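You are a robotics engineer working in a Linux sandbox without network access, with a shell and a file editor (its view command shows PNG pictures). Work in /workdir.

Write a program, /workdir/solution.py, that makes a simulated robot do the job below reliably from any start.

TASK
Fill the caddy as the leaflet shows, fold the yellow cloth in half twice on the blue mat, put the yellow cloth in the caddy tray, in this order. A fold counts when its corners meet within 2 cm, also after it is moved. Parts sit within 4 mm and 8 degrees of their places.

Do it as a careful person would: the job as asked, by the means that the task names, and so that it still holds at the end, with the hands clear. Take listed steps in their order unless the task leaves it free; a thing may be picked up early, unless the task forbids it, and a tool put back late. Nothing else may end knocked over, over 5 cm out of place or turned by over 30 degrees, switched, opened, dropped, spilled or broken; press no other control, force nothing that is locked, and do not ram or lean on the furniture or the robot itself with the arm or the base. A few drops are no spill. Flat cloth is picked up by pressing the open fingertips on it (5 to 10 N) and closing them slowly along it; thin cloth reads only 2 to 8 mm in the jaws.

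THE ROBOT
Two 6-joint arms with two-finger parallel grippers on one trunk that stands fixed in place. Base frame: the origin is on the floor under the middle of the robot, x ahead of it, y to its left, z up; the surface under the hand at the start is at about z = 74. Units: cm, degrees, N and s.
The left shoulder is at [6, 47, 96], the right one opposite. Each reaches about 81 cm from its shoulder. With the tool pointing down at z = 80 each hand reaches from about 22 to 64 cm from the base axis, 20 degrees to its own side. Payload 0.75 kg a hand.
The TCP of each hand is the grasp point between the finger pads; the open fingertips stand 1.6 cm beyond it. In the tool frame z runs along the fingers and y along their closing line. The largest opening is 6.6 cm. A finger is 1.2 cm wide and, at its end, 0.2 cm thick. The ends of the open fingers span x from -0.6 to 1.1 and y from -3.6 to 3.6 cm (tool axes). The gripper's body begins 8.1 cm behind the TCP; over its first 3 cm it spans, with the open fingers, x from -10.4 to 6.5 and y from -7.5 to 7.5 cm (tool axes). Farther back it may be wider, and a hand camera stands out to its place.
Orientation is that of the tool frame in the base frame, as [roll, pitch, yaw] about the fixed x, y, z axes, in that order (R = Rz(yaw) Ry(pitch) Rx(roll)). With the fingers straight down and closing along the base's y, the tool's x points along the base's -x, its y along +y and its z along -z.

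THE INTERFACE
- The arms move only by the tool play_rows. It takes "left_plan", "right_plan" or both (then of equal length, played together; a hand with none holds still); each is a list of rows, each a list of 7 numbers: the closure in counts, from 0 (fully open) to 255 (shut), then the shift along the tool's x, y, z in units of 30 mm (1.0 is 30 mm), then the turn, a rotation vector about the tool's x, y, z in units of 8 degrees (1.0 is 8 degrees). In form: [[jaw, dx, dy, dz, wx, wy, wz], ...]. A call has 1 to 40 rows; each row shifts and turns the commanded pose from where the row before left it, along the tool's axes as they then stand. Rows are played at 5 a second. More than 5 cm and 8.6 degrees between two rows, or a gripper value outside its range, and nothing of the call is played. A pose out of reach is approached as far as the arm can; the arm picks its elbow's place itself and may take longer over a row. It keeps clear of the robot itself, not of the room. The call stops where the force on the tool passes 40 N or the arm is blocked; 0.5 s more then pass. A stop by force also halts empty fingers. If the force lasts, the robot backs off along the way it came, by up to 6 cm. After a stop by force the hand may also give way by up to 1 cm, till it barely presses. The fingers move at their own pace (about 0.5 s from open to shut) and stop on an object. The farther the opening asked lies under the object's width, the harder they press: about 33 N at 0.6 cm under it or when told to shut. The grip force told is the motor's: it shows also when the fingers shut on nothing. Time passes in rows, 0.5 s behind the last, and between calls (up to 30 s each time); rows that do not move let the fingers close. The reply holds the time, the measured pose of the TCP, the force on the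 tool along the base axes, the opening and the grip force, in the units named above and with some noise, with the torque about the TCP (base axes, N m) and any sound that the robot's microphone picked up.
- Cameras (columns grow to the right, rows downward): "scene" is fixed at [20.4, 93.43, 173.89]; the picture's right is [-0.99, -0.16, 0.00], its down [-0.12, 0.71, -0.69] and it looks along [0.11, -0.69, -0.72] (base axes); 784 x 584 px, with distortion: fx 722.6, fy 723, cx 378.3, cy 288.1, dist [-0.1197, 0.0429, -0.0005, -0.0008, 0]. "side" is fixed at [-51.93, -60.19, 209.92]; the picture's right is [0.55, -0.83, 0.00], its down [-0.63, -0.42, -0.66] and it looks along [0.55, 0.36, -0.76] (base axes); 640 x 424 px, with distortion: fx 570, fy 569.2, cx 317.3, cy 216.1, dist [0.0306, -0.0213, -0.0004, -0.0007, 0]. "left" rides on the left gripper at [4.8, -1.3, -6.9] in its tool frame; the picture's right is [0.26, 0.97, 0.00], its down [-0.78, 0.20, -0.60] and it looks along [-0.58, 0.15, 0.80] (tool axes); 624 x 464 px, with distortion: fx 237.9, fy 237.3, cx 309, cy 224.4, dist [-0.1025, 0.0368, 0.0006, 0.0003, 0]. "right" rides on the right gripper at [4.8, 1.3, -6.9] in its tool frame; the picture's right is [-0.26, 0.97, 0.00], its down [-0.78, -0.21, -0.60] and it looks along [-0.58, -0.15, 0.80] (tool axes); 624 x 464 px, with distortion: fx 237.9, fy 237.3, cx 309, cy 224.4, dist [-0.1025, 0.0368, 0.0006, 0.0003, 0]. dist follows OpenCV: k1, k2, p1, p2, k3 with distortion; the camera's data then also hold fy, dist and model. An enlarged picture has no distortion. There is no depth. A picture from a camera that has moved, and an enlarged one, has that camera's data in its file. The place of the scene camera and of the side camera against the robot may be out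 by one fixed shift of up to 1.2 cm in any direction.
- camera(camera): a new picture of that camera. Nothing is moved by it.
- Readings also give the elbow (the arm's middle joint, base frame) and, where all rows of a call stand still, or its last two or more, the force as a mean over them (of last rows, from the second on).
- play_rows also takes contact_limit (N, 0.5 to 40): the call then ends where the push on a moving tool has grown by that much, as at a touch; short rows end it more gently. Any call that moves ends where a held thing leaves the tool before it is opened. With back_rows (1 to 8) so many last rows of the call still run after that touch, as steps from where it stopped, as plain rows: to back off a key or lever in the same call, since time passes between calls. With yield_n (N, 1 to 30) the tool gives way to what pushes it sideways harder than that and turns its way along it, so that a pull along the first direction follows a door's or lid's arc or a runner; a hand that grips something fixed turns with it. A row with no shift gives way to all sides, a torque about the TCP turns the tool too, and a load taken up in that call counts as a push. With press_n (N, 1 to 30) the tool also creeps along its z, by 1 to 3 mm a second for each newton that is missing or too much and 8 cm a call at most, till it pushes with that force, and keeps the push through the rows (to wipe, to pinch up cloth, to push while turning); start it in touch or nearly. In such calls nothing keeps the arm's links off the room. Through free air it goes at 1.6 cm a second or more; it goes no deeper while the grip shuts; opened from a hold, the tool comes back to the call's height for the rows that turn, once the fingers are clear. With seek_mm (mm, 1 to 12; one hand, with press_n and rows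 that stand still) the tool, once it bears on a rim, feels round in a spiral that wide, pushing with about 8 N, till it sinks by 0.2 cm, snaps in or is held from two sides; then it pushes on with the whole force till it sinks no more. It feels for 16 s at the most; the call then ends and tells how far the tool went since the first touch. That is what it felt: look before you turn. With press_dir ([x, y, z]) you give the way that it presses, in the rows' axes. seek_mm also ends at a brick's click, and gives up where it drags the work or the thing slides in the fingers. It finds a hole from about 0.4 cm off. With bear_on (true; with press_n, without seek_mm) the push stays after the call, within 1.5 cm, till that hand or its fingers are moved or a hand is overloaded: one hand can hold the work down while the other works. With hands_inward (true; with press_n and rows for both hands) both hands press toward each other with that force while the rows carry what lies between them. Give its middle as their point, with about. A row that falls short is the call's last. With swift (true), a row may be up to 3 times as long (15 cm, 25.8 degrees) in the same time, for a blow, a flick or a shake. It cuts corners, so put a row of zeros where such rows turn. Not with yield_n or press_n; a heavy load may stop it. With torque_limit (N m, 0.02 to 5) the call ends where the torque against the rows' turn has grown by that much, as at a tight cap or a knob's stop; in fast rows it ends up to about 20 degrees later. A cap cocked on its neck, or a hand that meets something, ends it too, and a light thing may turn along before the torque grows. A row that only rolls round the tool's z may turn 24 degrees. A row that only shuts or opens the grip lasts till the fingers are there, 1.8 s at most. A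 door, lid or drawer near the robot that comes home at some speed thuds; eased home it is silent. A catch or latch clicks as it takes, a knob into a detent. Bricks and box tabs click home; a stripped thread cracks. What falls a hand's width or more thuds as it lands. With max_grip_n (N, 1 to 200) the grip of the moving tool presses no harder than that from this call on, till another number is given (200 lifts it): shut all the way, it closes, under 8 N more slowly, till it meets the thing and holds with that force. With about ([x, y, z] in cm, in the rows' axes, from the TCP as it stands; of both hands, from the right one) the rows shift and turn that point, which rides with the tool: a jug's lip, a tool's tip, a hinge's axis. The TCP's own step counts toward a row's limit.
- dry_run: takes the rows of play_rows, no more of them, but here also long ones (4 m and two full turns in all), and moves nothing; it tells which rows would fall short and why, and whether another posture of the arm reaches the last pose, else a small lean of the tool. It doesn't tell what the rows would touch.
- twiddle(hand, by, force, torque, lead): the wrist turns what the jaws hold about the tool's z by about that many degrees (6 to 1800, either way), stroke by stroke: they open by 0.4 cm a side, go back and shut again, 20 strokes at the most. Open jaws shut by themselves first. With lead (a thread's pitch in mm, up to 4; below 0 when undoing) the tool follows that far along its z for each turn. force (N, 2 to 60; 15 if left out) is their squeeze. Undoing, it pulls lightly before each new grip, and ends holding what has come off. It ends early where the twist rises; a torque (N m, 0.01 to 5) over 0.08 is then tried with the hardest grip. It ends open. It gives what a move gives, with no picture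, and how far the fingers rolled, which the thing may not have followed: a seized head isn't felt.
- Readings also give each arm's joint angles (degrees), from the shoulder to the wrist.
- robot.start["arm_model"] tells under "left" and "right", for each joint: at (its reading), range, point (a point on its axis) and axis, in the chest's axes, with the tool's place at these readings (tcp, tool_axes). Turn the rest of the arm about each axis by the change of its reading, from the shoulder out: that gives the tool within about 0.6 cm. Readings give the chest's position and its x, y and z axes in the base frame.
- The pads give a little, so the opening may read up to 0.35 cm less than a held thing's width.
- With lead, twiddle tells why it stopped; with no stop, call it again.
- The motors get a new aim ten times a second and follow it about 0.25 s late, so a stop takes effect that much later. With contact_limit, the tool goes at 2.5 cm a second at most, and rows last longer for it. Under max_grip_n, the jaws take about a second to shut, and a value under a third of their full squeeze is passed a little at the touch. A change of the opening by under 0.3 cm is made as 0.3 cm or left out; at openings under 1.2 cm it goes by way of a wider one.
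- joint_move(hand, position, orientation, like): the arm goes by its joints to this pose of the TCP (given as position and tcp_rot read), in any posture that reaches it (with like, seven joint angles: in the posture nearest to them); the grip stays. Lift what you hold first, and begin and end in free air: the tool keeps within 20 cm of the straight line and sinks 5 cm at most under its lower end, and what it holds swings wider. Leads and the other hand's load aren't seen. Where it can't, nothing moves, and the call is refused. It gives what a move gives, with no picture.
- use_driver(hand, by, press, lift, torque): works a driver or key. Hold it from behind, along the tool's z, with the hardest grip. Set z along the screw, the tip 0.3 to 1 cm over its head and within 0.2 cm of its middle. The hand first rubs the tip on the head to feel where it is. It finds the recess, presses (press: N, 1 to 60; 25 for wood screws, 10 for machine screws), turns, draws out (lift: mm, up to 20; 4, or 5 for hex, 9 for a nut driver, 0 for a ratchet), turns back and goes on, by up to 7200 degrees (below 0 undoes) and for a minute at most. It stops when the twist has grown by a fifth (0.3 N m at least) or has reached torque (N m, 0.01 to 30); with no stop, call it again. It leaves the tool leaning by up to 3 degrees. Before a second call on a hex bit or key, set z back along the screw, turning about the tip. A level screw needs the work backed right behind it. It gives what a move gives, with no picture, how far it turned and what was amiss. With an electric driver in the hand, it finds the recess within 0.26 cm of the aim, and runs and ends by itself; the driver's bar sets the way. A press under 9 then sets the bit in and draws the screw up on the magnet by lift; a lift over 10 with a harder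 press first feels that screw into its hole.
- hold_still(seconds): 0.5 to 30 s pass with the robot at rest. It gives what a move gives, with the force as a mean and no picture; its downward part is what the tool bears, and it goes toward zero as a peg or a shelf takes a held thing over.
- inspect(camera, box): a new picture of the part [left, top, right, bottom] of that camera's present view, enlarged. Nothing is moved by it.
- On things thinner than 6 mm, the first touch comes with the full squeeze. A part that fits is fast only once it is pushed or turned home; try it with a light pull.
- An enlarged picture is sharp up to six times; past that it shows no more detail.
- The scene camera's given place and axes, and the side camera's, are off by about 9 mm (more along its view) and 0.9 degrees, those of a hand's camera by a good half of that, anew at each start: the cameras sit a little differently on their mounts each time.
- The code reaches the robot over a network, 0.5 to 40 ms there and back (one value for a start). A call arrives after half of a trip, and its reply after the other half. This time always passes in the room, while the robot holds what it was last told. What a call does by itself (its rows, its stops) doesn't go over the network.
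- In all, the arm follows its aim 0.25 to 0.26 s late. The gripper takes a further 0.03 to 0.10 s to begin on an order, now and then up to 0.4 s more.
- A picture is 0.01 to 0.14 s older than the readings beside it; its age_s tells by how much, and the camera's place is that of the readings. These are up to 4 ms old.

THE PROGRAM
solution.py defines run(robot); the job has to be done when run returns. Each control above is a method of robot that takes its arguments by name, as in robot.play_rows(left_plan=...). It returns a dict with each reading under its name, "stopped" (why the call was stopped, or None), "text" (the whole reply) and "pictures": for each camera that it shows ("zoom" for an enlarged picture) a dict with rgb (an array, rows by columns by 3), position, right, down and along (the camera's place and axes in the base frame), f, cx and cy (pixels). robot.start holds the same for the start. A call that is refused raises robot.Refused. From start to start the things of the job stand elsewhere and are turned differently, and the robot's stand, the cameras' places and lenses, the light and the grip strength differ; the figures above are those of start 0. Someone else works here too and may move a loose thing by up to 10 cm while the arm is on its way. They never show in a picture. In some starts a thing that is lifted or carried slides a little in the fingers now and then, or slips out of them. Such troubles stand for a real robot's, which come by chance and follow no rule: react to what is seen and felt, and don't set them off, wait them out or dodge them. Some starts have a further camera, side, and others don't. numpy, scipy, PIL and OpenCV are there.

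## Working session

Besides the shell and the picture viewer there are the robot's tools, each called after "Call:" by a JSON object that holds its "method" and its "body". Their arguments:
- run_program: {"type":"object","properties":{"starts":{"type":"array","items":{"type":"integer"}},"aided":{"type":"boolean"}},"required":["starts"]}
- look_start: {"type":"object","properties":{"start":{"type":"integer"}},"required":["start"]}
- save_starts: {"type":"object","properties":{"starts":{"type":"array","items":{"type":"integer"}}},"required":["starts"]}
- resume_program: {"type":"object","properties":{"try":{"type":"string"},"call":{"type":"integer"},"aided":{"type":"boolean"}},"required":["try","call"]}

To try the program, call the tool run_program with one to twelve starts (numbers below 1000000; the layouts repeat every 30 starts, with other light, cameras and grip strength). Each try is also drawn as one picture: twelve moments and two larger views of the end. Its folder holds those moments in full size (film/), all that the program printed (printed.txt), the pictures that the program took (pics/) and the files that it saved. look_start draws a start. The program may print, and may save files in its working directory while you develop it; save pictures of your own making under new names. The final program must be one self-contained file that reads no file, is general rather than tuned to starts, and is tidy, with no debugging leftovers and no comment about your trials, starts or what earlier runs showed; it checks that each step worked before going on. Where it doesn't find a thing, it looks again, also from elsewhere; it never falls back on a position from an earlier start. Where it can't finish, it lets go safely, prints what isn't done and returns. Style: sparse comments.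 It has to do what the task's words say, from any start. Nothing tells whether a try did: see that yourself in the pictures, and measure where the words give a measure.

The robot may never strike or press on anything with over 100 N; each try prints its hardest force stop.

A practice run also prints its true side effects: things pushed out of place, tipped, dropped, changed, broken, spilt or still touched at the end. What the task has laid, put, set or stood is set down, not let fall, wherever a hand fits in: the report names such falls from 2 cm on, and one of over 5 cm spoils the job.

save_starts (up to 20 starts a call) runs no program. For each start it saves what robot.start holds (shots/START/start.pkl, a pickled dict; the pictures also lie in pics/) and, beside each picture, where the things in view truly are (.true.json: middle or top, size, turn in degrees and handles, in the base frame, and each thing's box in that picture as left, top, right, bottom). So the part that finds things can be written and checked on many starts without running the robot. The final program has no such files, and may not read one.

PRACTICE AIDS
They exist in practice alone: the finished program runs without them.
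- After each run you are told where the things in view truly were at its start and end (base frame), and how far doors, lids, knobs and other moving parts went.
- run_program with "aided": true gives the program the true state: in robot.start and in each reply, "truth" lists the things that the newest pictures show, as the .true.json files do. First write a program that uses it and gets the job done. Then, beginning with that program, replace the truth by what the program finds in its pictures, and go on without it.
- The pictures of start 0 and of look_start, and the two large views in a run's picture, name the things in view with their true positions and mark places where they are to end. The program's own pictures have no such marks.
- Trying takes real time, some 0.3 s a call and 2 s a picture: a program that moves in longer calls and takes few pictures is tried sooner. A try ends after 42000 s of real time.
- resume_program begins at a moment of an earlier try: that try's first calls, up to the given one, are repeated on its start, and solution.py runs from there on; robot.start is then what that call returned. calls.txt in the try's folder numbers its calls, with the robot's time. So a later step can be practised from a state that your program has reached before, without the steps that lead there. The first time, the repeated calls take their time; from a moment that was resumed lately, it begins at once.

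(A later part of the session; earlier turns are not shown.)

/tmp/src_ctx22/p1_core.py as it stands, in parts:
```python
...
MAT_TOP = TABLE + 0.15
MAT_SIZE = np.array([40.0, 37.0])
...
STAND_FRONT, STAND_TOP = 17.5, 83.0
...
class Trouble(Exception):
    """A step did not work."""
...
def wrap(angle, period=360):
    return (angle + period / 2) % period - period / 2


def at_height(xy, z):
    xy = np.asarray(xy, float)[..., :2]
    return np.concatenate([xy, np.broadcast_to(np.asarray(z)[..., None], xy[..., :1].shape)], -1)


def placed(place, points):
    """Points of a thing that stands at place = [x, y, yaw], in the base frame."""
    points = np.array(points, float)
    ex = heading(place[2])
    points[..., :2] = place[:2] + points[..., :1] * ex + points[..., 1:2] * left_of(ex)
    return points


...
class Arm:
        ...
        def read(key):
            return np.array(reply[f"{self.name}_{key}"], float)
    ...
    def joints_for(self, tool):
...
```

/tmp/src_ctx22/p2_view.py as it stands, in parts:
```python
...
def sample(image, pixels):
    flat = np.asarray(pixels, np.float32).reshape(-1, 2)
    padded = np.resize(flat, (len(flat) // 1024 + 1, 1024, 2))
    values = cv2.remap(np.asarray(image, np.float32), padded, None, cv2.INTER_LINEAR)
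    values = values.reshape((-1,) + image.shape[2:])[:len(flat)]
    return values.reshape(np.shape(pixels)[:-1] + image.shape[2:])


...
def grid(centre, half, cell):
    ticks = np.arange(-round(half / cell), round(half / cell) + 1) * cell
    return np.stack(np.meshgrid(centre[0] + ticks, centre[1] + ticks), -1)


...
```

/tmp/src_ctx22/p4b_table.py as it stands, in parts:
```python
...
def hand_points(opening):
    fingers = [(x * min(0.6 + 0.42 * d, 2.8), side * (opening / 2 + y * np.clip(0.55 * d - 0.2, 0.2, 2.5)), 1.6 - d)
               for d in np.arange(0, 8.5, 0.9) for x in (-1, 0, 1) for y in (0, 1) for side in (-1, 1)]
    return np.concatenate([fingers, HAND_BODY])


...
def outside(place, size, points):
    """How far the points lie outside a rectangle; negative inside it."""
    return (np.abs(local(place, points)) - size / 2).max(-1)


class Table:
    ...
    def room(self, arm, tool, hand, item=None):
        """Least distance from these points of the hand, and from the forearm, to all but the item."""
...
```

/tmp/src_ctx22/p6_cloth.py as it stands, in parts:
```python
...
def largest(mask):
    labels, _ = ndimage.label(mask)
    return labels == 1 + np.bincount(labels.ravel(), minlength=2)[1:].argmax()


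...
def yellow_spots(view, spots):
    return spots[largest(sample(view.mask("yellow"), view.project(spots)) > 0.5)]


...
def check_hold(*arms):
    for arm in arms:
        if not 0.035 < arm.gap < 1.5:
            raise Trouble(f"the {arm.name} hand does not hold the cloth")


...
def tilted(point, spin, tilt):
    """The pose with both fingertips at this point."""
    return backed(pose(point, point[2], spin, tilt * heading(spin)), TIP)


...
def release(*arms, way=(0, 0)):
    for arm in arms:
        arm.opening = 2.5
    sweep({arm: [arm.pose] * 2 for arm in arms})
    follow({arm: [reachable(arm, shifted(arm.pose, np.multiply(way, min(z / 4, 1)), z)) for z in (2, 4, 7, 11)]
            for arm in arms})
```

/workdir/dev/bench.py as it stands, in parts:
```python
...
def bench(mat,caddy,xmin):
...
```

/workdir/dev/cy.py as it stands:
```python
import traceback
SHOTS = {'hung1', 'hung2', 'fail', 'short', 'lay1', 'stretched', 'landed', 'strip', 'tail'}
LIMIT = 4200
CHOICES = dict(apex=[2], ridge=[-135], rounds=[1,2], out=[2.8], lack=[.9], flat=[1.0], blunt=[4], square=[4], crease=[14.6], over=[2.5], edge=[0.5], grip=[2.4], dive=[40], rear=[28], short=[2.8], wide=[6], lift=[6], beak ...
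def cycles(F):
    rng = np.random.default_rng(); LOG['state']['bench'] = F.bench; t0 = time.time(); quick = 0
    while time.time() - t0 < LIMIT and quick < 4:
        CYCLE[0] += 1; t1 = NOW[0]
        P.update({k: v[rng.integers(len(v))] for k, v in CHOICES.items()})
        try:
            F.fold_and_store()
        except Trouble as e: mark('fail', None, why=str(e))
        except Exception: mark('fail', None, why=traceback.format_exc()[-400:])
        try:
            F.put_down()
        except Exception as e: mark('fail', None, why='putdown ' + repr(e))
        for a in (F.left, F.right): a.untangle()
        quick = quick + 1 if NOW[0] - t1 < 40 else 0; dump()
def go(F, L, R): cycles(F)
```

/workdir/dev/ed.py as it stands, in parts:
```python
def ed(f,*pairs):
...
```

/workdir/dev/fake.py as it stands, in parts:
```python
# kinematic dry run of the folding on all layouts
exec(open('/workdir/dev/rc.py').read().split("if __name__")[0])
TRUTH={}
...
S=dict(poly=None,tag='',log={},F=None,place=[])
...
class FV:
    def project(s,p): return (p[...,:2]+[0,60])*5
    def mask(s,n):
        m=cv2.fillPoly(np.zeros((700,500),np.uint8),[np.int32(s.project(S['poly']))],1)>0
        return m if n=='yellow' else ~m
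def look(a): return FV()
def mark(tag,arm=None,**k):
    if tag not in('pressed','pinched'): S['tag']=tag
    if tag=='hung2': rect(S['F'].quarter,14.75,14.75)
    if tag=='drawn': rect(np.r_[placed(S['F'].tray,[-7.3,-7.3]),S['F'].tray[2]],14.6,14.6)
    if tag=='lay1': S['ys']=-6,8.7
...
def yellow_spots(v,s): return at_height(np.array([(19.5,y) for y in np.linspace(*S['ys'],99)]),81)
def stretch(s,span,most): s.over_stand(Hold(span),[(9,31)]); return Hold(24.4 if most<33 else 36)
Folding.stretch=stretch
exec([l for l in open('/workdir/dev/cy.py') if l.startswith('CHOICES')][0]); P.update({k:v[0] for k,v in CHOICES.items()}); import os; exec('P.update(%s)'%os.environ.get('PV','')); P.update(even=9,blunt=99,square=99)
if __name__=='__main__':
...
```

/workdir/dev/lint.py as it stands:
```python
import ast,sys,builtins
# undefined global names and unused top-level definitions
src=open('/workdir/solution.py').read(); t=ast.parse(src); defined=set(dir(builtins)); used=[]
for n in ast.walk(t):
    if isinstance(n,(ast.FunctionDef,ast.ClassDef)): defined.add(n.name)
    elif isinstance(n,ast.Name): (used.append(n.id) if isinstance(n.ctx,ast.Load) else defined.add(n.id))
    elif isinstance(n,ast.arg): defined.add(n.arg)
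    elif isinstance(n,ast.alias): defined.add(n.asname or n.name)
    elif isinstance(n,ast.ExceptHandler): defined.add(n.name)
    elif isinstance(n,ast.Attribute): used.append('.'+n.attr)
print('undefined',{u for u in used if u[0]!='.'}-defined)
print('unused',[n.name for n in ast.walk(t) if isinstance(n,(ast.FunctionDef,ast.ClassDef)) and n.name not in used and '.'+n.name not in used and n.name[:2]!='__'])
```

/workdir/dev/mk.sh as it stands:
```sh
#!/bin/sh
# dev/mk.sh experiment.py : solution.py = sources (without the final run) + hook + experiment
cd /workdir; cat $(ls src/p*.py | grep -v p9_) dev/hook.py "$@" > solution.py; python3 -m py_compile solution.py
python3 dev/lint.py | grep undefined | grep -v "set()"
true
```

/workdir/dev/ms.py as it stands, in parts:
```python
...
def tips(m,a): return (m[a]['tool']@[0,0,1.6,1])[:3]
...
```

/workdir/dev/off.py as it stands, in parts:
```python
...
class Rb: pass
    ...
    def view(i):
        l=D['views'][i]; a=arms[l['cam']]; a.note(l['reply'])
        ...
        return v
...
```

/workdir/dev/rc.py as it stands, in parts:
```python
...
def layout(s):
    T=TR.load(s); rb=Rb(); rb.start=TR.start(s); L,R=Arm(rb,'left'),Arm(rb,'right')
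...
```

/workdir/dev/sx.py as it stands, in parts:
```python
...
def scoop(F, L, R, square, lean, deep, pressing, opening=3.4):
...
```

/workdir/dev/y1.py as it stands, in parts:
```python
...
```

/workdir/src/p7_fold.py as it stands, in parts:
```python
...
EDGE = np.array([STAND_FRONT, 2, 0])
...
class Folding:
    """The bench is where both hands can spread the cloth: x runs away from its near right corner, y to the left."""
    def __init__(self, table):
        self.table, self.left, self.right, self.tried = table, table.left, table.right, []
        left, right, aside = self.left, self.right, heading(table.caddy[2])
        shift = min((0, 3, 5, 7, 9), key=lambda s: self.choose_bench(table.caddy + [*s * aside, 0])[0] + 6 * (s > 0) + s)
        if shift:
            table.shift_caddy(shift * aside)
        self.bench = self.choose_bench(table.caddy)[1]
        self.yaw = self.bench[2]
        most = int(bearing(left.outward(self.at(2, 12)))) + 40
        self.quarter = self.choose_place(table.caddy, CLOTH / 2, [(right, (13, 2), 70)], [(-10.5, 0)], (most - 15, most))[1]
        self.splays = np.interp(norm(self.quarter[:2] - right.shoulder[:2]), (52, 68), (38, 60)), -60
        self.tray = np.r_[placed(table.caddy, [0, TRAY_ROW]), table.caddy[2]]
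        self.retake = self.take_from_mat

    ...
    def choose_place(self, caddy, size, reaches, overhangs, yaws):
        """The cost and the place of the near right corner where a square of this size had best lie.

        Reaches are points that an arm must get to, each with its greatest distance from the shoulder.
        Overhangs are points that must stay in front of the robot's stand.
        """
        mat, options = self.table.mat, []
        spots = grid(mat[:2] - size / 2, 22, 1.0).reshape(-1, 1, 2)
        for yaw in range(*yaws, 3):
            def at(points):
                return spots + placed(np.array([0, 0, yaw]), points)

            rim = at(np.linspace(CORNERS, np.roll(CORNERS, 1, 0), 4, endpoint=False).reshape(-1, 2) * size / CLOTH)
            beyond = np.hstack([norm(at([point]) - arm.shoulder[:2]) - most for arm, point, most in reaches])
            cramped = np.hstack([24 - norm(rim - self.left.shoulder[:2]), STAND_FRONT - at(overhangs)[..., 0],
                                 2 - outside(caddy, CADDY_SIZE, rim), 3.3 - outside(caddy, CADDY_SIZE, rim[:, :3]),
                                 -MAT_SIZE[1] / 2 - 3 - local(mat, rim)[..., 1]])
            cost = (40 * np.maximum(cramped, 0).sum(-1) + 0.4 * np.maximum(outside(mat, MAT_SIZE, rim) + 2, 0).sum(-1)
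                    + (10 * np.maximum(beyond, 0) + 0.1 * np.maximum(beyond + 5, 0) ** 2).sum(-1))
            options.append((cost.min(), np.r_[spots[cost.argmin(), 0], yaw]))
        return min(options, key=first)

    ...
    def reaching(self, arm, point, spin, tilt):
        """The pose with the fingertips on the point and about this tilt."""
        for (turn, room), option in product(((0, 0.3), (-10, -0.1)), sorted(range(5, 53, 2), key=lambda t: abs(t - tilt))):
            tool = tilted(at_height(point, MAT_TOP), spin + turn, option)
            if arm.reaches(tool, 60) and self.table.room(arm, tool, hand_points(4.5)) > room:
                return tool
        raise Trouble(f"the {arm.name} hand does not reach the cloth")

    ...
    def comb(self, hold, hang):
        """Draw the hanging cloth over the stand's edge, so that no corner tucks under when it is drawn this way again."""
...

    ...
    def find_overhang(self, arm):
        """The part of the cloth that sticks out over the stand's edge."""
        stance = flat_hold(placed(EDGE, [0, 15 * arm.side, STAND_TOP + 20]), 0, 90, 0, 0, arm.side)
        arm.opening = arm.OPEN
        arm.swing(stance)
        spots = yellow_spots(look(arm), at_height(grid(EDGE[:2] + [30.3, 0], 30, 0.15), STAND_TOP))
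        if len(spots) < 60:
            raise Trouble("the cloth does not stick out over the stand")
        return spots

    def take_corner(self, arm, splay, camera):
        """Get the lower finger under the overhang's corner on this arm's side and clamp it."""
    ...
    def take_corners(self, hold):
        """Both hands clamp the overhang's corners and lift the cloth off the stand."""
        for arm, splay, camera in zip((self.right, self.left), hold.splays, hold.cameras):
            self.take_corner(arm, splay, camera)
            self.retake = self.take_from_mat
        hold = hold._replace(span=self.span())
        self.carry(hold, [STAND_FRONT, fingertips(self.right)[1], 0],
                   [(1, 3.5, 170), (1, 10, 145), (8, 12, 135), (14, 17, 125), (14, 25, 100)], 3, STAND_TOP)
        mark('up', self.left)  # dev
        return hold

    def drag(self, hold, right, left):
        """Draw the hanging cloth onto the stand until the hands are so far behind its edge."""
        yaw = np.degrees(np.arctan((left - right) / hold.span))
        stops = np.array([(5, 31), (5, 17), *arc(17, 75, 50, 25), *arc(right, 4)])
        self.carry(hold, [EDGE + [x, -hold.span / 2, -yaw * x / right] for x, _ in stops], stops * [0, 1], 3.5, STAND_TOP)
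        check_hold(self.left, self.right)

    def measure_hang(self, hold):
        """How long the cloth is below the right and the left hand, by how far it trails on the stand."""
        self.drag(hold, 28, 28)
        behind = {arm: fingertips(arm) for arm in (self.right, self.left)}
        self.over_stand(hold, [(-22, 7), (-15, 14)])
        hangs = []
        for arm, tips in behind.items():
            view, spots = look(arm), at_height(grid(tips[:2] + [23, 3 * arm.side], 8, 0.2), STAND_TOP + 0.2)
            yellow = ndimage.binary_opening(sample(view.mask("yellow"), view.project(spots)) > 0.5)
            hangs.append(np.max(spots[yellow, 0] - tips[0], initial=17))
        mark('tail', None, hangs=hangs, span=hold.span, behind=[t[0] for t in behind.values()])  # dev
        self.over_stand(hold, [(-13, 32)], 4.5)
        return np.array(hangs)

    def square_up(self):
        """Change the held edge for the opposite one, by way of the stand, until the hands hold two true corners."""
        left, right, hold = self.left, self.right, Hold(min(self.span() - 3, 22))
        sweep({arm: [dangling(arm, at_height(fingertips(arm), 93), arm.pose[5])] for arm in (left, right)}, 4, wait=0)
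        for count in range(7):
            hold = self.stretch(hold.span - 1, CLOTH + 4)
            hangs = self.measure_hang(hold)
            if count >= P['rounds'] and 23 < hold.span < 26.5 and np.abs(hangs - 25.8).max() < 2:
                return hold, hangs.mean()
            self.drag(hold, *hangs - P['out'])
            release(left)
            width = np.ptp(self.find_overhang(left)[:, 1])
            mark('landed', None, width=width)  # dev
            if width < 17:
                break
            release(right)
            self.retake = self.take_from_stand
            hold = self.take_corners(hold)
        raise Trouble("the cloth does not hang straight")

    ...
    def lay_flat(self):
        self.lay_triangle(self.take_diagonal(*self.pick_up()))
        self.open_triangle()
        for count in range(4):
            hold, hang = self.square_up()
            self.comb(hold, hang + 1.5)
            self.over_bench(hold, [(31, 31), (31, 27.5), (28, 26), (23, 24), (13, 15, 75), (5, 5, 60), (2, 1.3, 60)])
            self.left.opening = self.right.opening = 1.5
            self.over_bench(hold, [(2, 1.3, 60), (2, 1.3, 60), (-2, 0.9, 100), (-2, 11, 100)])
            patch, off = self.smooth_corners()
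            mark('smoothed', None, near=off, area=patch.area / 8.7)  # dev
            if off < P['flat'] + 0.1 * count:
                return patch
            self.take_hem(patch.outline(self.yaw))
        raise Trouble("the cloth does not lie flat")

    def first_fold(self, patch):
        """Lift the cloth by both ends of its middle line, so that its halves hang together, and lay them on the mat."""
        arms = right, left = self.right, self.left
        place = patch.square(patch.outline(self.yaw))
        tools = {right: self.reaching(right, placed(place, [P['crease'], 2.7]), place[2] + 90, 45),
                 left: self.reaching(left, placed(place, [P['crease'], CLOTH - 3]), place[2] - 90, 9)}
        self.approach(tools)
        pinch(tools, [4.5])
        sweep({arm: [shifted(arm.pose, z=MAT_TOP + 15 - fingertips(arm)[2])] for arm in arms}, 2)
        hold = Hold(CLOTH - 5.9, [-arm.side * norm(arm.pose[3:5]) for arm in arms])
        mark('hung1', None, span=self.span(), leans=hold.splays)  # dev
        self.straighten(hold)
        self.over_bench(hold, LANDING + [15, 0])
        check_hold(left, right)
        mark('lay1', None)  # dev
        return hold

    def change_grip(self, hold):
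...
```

View /workdir/view/a.png

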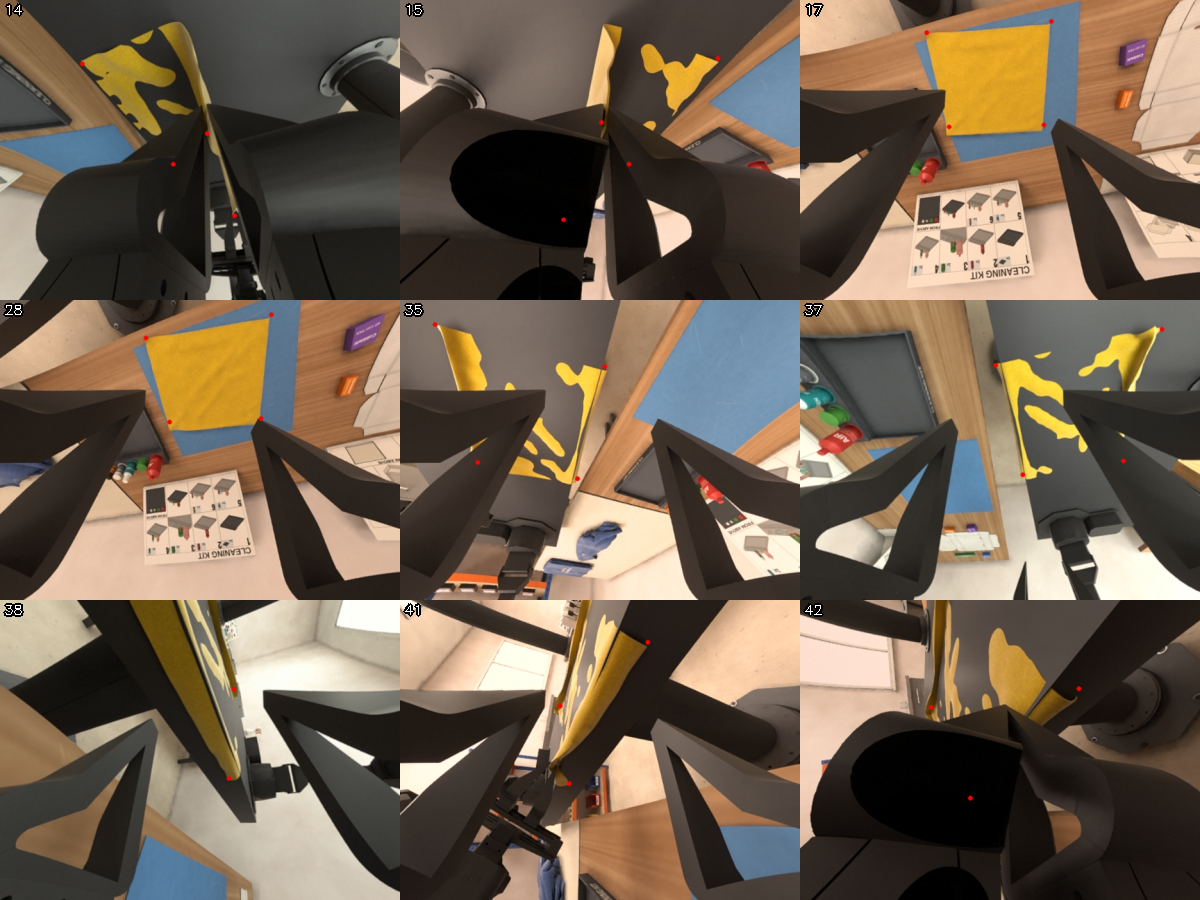

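```bash
cd /workdir
cat > /tmp/e.py <<'EOF'
import sys; sys.path.insert(0,'/workdir/dev')
from ed import ed
ed('src/p7_fold.py',
('        spots = yellow_spots(look(arm), at_height(grid(EDGE','        return spots'),
'''        spots = yellow_spots(look(arm), at_height(grid(EDGE[:2] + [28.7, 0], 30, 0.15)[:, :60], STAND_TOP))
        if (spots[:, 0] > STAND_FRONT).sum() < 60:
            raise Trouble("the cloth does not stick out over the stand")
''',
'''            self.take_corner(arm, splay, camera)
            self.retake = self.take_from_mat
''','''            check_hold(self.left, self.right)
            release(arm)
            self.take_corner(arm, splay, camera)
''',
'"""Both hands clamp the overhang\'s corners and lift the cloth off the stand."""','"""One hand after the other changes over to the overhang\'s corners, and they lift the cloth off the stand."""',
('            release(left)\n            width','            hold = self.take_corners'),"            mark('landed', None)  # dev\n",
'''        check_hold(left, right)
        release(left, right)
        self.retake = self.take_from_stand
''','',
('            view, spots = look(arm), at_height(grid(tips',"        mark('tail'"),
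'''            spots = yellow_spots(look(arm), at_height(grid(tips[:2] + [23, 3 * arm.side], 8, 0.2), STAND_TOP + 0.2))
            hangs.append(np.max(spots[:, 0] - tips[0], initial=17))
''',
'            self.comb(hold, hang + 1.5)',"            P['comb'] and self.comb(hold, hang + 1.5)")
ed('src/p6_cloth.py','spots[largest(sample(view.mask("yellow"), view.project(spots)) > 0.5)]','spots[ndimage.binary_opening(sample(view.mask("yellow"), view.project(spots)) > 0.5, iterations=2)]')
ed('dev/cy.py','out=[2.8]','out=[3.2], comb=[0,0,1]')
ed('dev/fake.py','Folding.stretch=stretch','Folding.stretch=stretch\nmh=Folding.measure_hang; Folding.measure_hang=lambda s,h: 0*mh(s,h)+26')
EOF
python3 /tmp/e.py; time python3 dev/fake.py 2>&1 | cut -c1-250
```

```text
0 31,3,-12/-2 34,5,-21/-2 !up the cloth does not hang straight
1 31,3,-3/1 34,5,-23/-2 !up the cloth does not hang straight
2 27,4,-3/-2 27,9,-26/-2 !up the cloth does not hang straight
3 31,4,-6/-1 32,7,-21/-2 !up the cloth does not hang straight
4 shift9.0 27,12,-3/8 28,15,-17/7 !up the cloth does not hang straight
5 31,2,-3/1 35,4,-23/-2 !up the cloth does not hang straight
6 shift5.0 27,11,-3/4 27,14,-19/0 !up the cloth does not hang straight
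7 27,3,0/-1 29,6,-27/-2 !up the cloth does not hang straight
8 shift7.0 27,11,-6/8 29,15,-18/6 !up the cloth does not hang straight
9 28,8,-9/-2 28,7,-9/-2 !up the cloth does not hang straight
10 shift7.0 28,11,-9/7 28,15,-17/4 !up the cloth does not hang straight
11 33,9,-9/3 35,9,-15/0 !up the cloth does not hang straight
12 31,7,-3/2 34,8,-19/-1 !up the cloth does not hang straight
13 27,0,0/1 27,4,-30/-3 !up the cloth does not hang straight
14 28,5,0/4 27,10,-25/-2 !up the cloth does not hang straight
15 28,4,0/-2 27,9,-26/-2 !up the cloth does not hang straight
16 32,3,-9/-2 33,6,-21/-2 !up the cloth does not hang straight
17 27,6,0/-0 28,10,-19/-2 !up the cloth does not hang straight
18 28,7,0/-1 27,12,-23/-2 !up the cloth does not hang straight
19 30,6,-6/3 34,6,-21/-1 !up the cloth does not hang straight
20 30,-9,3/-2 30,-5,-34/-3 !up the cloth does not hang straight
21 shift3.0 27,12,-6/3 28,14,-17/1 !up the cloth does not hang straight
22 30,7,-12/-2 30,8,-19/-2 !up the cloth does not hang straight
23 27,-1,0/2 27,2,-32/-2 !up the cloth does not hang straight
24 28,6,0/-1 27,11,-18/-2 !up the cloth does not hang straight
25 30,8,-12/-1 31,9,-14/-2 !up the cloth does not hang straight
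26 32,6,-12/-2 32,6,-15/-2 !up the cloth does not hang straight
27 27,10,-3/2 28,12,-20/-1 !up the cloth does not hang straight
28 shift7.0 33,9,-15/6 35,9,-14/4 !up the cloth does not hang straight
29 28,8,0/7 27,11,-22/-2 !up the cloth does not hang straight
real	2m28.591s
user	2m24.196s
sys	0m0.375s
```

```bash
cd /workdir && sed -i 's/24.4 if most<33 else/25.4 if most<35 else/' dev/fake.py && (python3 dev/fake.py $(seq 0 14) > /tmp/f1 2>&1 & python3 dev/fake.py $(seq 15 29) > /tmp/f2 2>&1; wait; cat /tmp/f1 /tmp/f2 | sed -E 's/ [0-9]+,-?[0-9]+,-?[0-9]+\/-?[0-9]+//g; s/>[^ ]+//' | cut -c1-250)
```

```text
0  
1  
2  
3  hung1:Rjump-10.0 lay1:Rjump-10.0 
4 shift9.0 tail:Rdev-12.0 tail:Rshort-0.5 tail:Rhigh-0.9 !smoothed the right hand does not reach the cloth
5  
6 shift5.0  tail:Rhigh-0.9 
7  
8 shift7.0  tail:Rhigh-0.9 
9  
10 shift7.0  
11  tail:Rdev-3.0 
12  
13  laid:Rhigh-1.9 
14  hung1:Rjump-10.0 lay1:Rjump-10.0 
15  
16  
17  
18  
19  hung1:Rjump-10.0 lay1:Rjump-10.0 
20  
21 shift3.0  tail:Rhigh-0.9 
22  
23  laid:Rhigh-2.9 
24  
25  
26  
27  hung1:Rjump-10.0 lay1:Rjump-10.0 
28 shift7.0  
29  
```

```bash
cd /workdir && cat > /tmp/t.py <<'EOF'
import sys; sys.argv=sys.argv[:1]
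exec(open('/workdir/dev/fake.py').read().split("if __name__=='__main__':\n  for")[0])
for n in (4,8,10,28,29,6,21,11):
    S.update(log={},place=[],tag='flip'); F,L,R=layout(n); S['F']=F
    print(n,'mat',F.table.mat.round(),'nearright',placed(np.r_[F.table.mat[:2],wrap(F.table.mat[2],90)],[-18.5,-20]).round(),'caddy',F.table.caddy.round(),F.bench.round(),F.quarter.round())
    if n==4:
      for t in (30,36,42,46,52):
        tool=tilted(at_height(placed(F.bench,[14.6,2.7]),MAT_TOP),F.yaw+90,t); print(t,R.stretch(tool).round(1),R.joints_for(tool).round(),F.table.room(R,tool,hand_points(4.5)).round(1))
EOF
python3 /tmp/t.py
```

```text
4 mat [ 41.  38. -82.] nearright [25. 15.] caddy [ 52.  -5. -82.] [28. 13. -3.] [ 28.  15. -17.]
30 62.4 [ 55.  80.  14.  18.  61. -38.] 2.0
36 60.9 [ 54.  81.  14.  23.  55. -42.] 1.0
42 59.6 [ 53.  74.  32.  34.  42. -53.] 0.5
46 58.8 [ 52.  72.  39.  43.  37. -62.] -0.0
52 57.8 [ 51.  70.  46.  59.  32. -79.] -0.1
8 mat [  46.   36. -100.] nearright [25. 20.] caddy [  44.   -6. -100.] [28. 12. -6.] [ 29.  15. -18.]
10 mat [ 48.  34. -94.] nearright [28. 16.] caddy [ 50.  -8. -94.] [28. 12. -9.] [ 29.  15. -17.]
28 mat [  59.   29. -101.] nearright [37. 13.] caddy [  56.  -13. -101.] [ 34.   9. -15.] [ 35.  10. -14.]
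29 mat [ 35.  23. -77.] nearright [22. -0.] caddy [ 48. -10. -77.] [28.  8.  0.] [ 28.  12. -22.]
6 mat [ 39.  30. -76.] nearright [26.  6.] caddy [ 54.  -8. -76.] [28. 11. -3.] [ 28.  14. -19.]
21 mat [ 42.  31. -87.] nearright [25. 10.] caddy [ 50.  -7. -87.] [28. 12. -6.] [ 28.  15. -17.]
11 mat [ 56.  25. -95.] nearright [36.  7.] caddy [ 58. -10. -95.] [33.  9. -9.] [ 36.  10. -15.]
```

```bash
cd /workdir && cat > /tmp/e.py <<'EOF'
import sys; sys.path.insert(0,'/workdir/dev')
from ed import ed
ed('src/p7_fold.py',
'((0, 0.3), (-10, -0.1)), sorted(range(5, 53, 2)','((0, 0.3), (-10, -0.1), (-15, -0.6)), sorted(range(5, 57, 2)',
'''            cost = (40 * np.maximum(cramped, 0).sum(-1) + 0.4 * np.maximum(outside(mat, MAT_SIZE, rim) + 2, 0).sum(-1)
''','''            cost = (40 * np.maximum(cramped, 0).sum(-1) + 350 / size ** 2 * np.maximum(outside(mat, MAT_SIZE, rim) + 2, 0).sum(-1)
''','[(right, (13, 2), 70)]','[(right, (13, 2), 73), (right, (3, 2), 68)]')
EOF
python3 /tmp/e.py; (python3 dev/fake.py 4 8 10 28 13 > /tmp/f1 2>&1 & python3 dev/fake.py 6 21 11 29 23 > /tmp/f2 2>&1; wait; cat /tmp/f1 /tmp/f2 | cut -c1-250)
```

```text
4 shift9.0 27,12,-3/8 28,15,-5/4 >37,19,225(-26,-10) tail:Rdev-12.0 tail:Rshort-0.5 tail:Rhigh-0.9 
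8 shift7.0 27,11,-6/8 28,15,-6/4 >38,21,207(-26,-10) tail:Rhigh-0.9 down:Lnear-0.2 
10 shift7.0 28,11,-9/7 29,14,-5/2 >41,19,213(-26,-10) 
28 shift7.0 33,9,-15/6 38,9,-11/3 >49,14,214(-26,-11) 
13 27,0,0/1 27,4,-30/-3 >32,3,259(-25,-14) laid:Rhigh-1.9 
6 shift5.0 27,11,-3/4 27,13,-7/-2 >35,14,247(-26,-12) tail:Rhigh-0.9 down:Lnear-0.5 
21 shift3.0 27,12,-6/3 28,13,-5/-1 >35,18,236(-26,-12) tail:Rhigh-0.9 
11 33,9,-9/3 38,8,-6/-2 >49,16,212(-26,-10) tail:Rdev-3.0 
29 28,8,0/7 27,9,-13/-2 >30,12,258(-25,-12) 
23 27,-1,0/2 27,2,-32/-2 >31,2,259(-25,-14) laid:Rhigh-2.9 
```

```bash
cd /workdir && sed -i 's/^LIMIT = .*/LIMIT = 1700/' dev/cy.py && dev/mk.sh dev/cy.py dev/y1.py && cat dev/cc.py
```

```text
import sys
exec(open('/workdir/dev/ms.py').read().split("if __name__")[0])
def pairs(c):
    return min(([norm(c[a]-c[b]),norm(c[d]-c[e])] if (c[a,0]+c[b,0]-c[a,1]-c[b,1]>c[d,0]+c[e,0]-c[d,1]-c[e,1]) else [norm(c[d]-c[e]),norm(c[a]-c[b])] for a,b,d,e in ((0,1,2,3),(0,3,1,2))),key=max)
def spread(c): return norm(c[:,None]-c).max()
def runs(g):
    for run in sorted(sum((glob.glob('/workdir/runs/'+x+('' if '_' in x else '*')) for x in g.split(',')),[])):
        yield run.split('start')[-1],pickle.load(open(run+'/log.pkl','rb'))['marks']
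if __name__=='__main__':
  for n,ms in runs(sys.argv[1]):
    for cy in sorted({m['cycle'] for m in ms}):
        s=''
        for m in ms:
            if m['cycle']!=cy: continue
            t=m['tag']
            if t=='caught': s+='c'
            if t=='paged': s+='p'
            if t=='smoothed': s+=' %d/%.1f'%(m['area'],m['near'])
            if t in('lay1','strip'): s+=' %s(%.1f %.1f)'%(t[0].upper(),*pairs(m['c']))
            if t in('square','stored'): s+=' %s%.1f'%('Q' if t=='square' else 'T',spread(m['c']))
            if t=='fail': s+=' !'+m['why'].replace('the ','')[-34:].replace('\n',' ')
        if s: print('%s.%d'%(n,cy),s)
```

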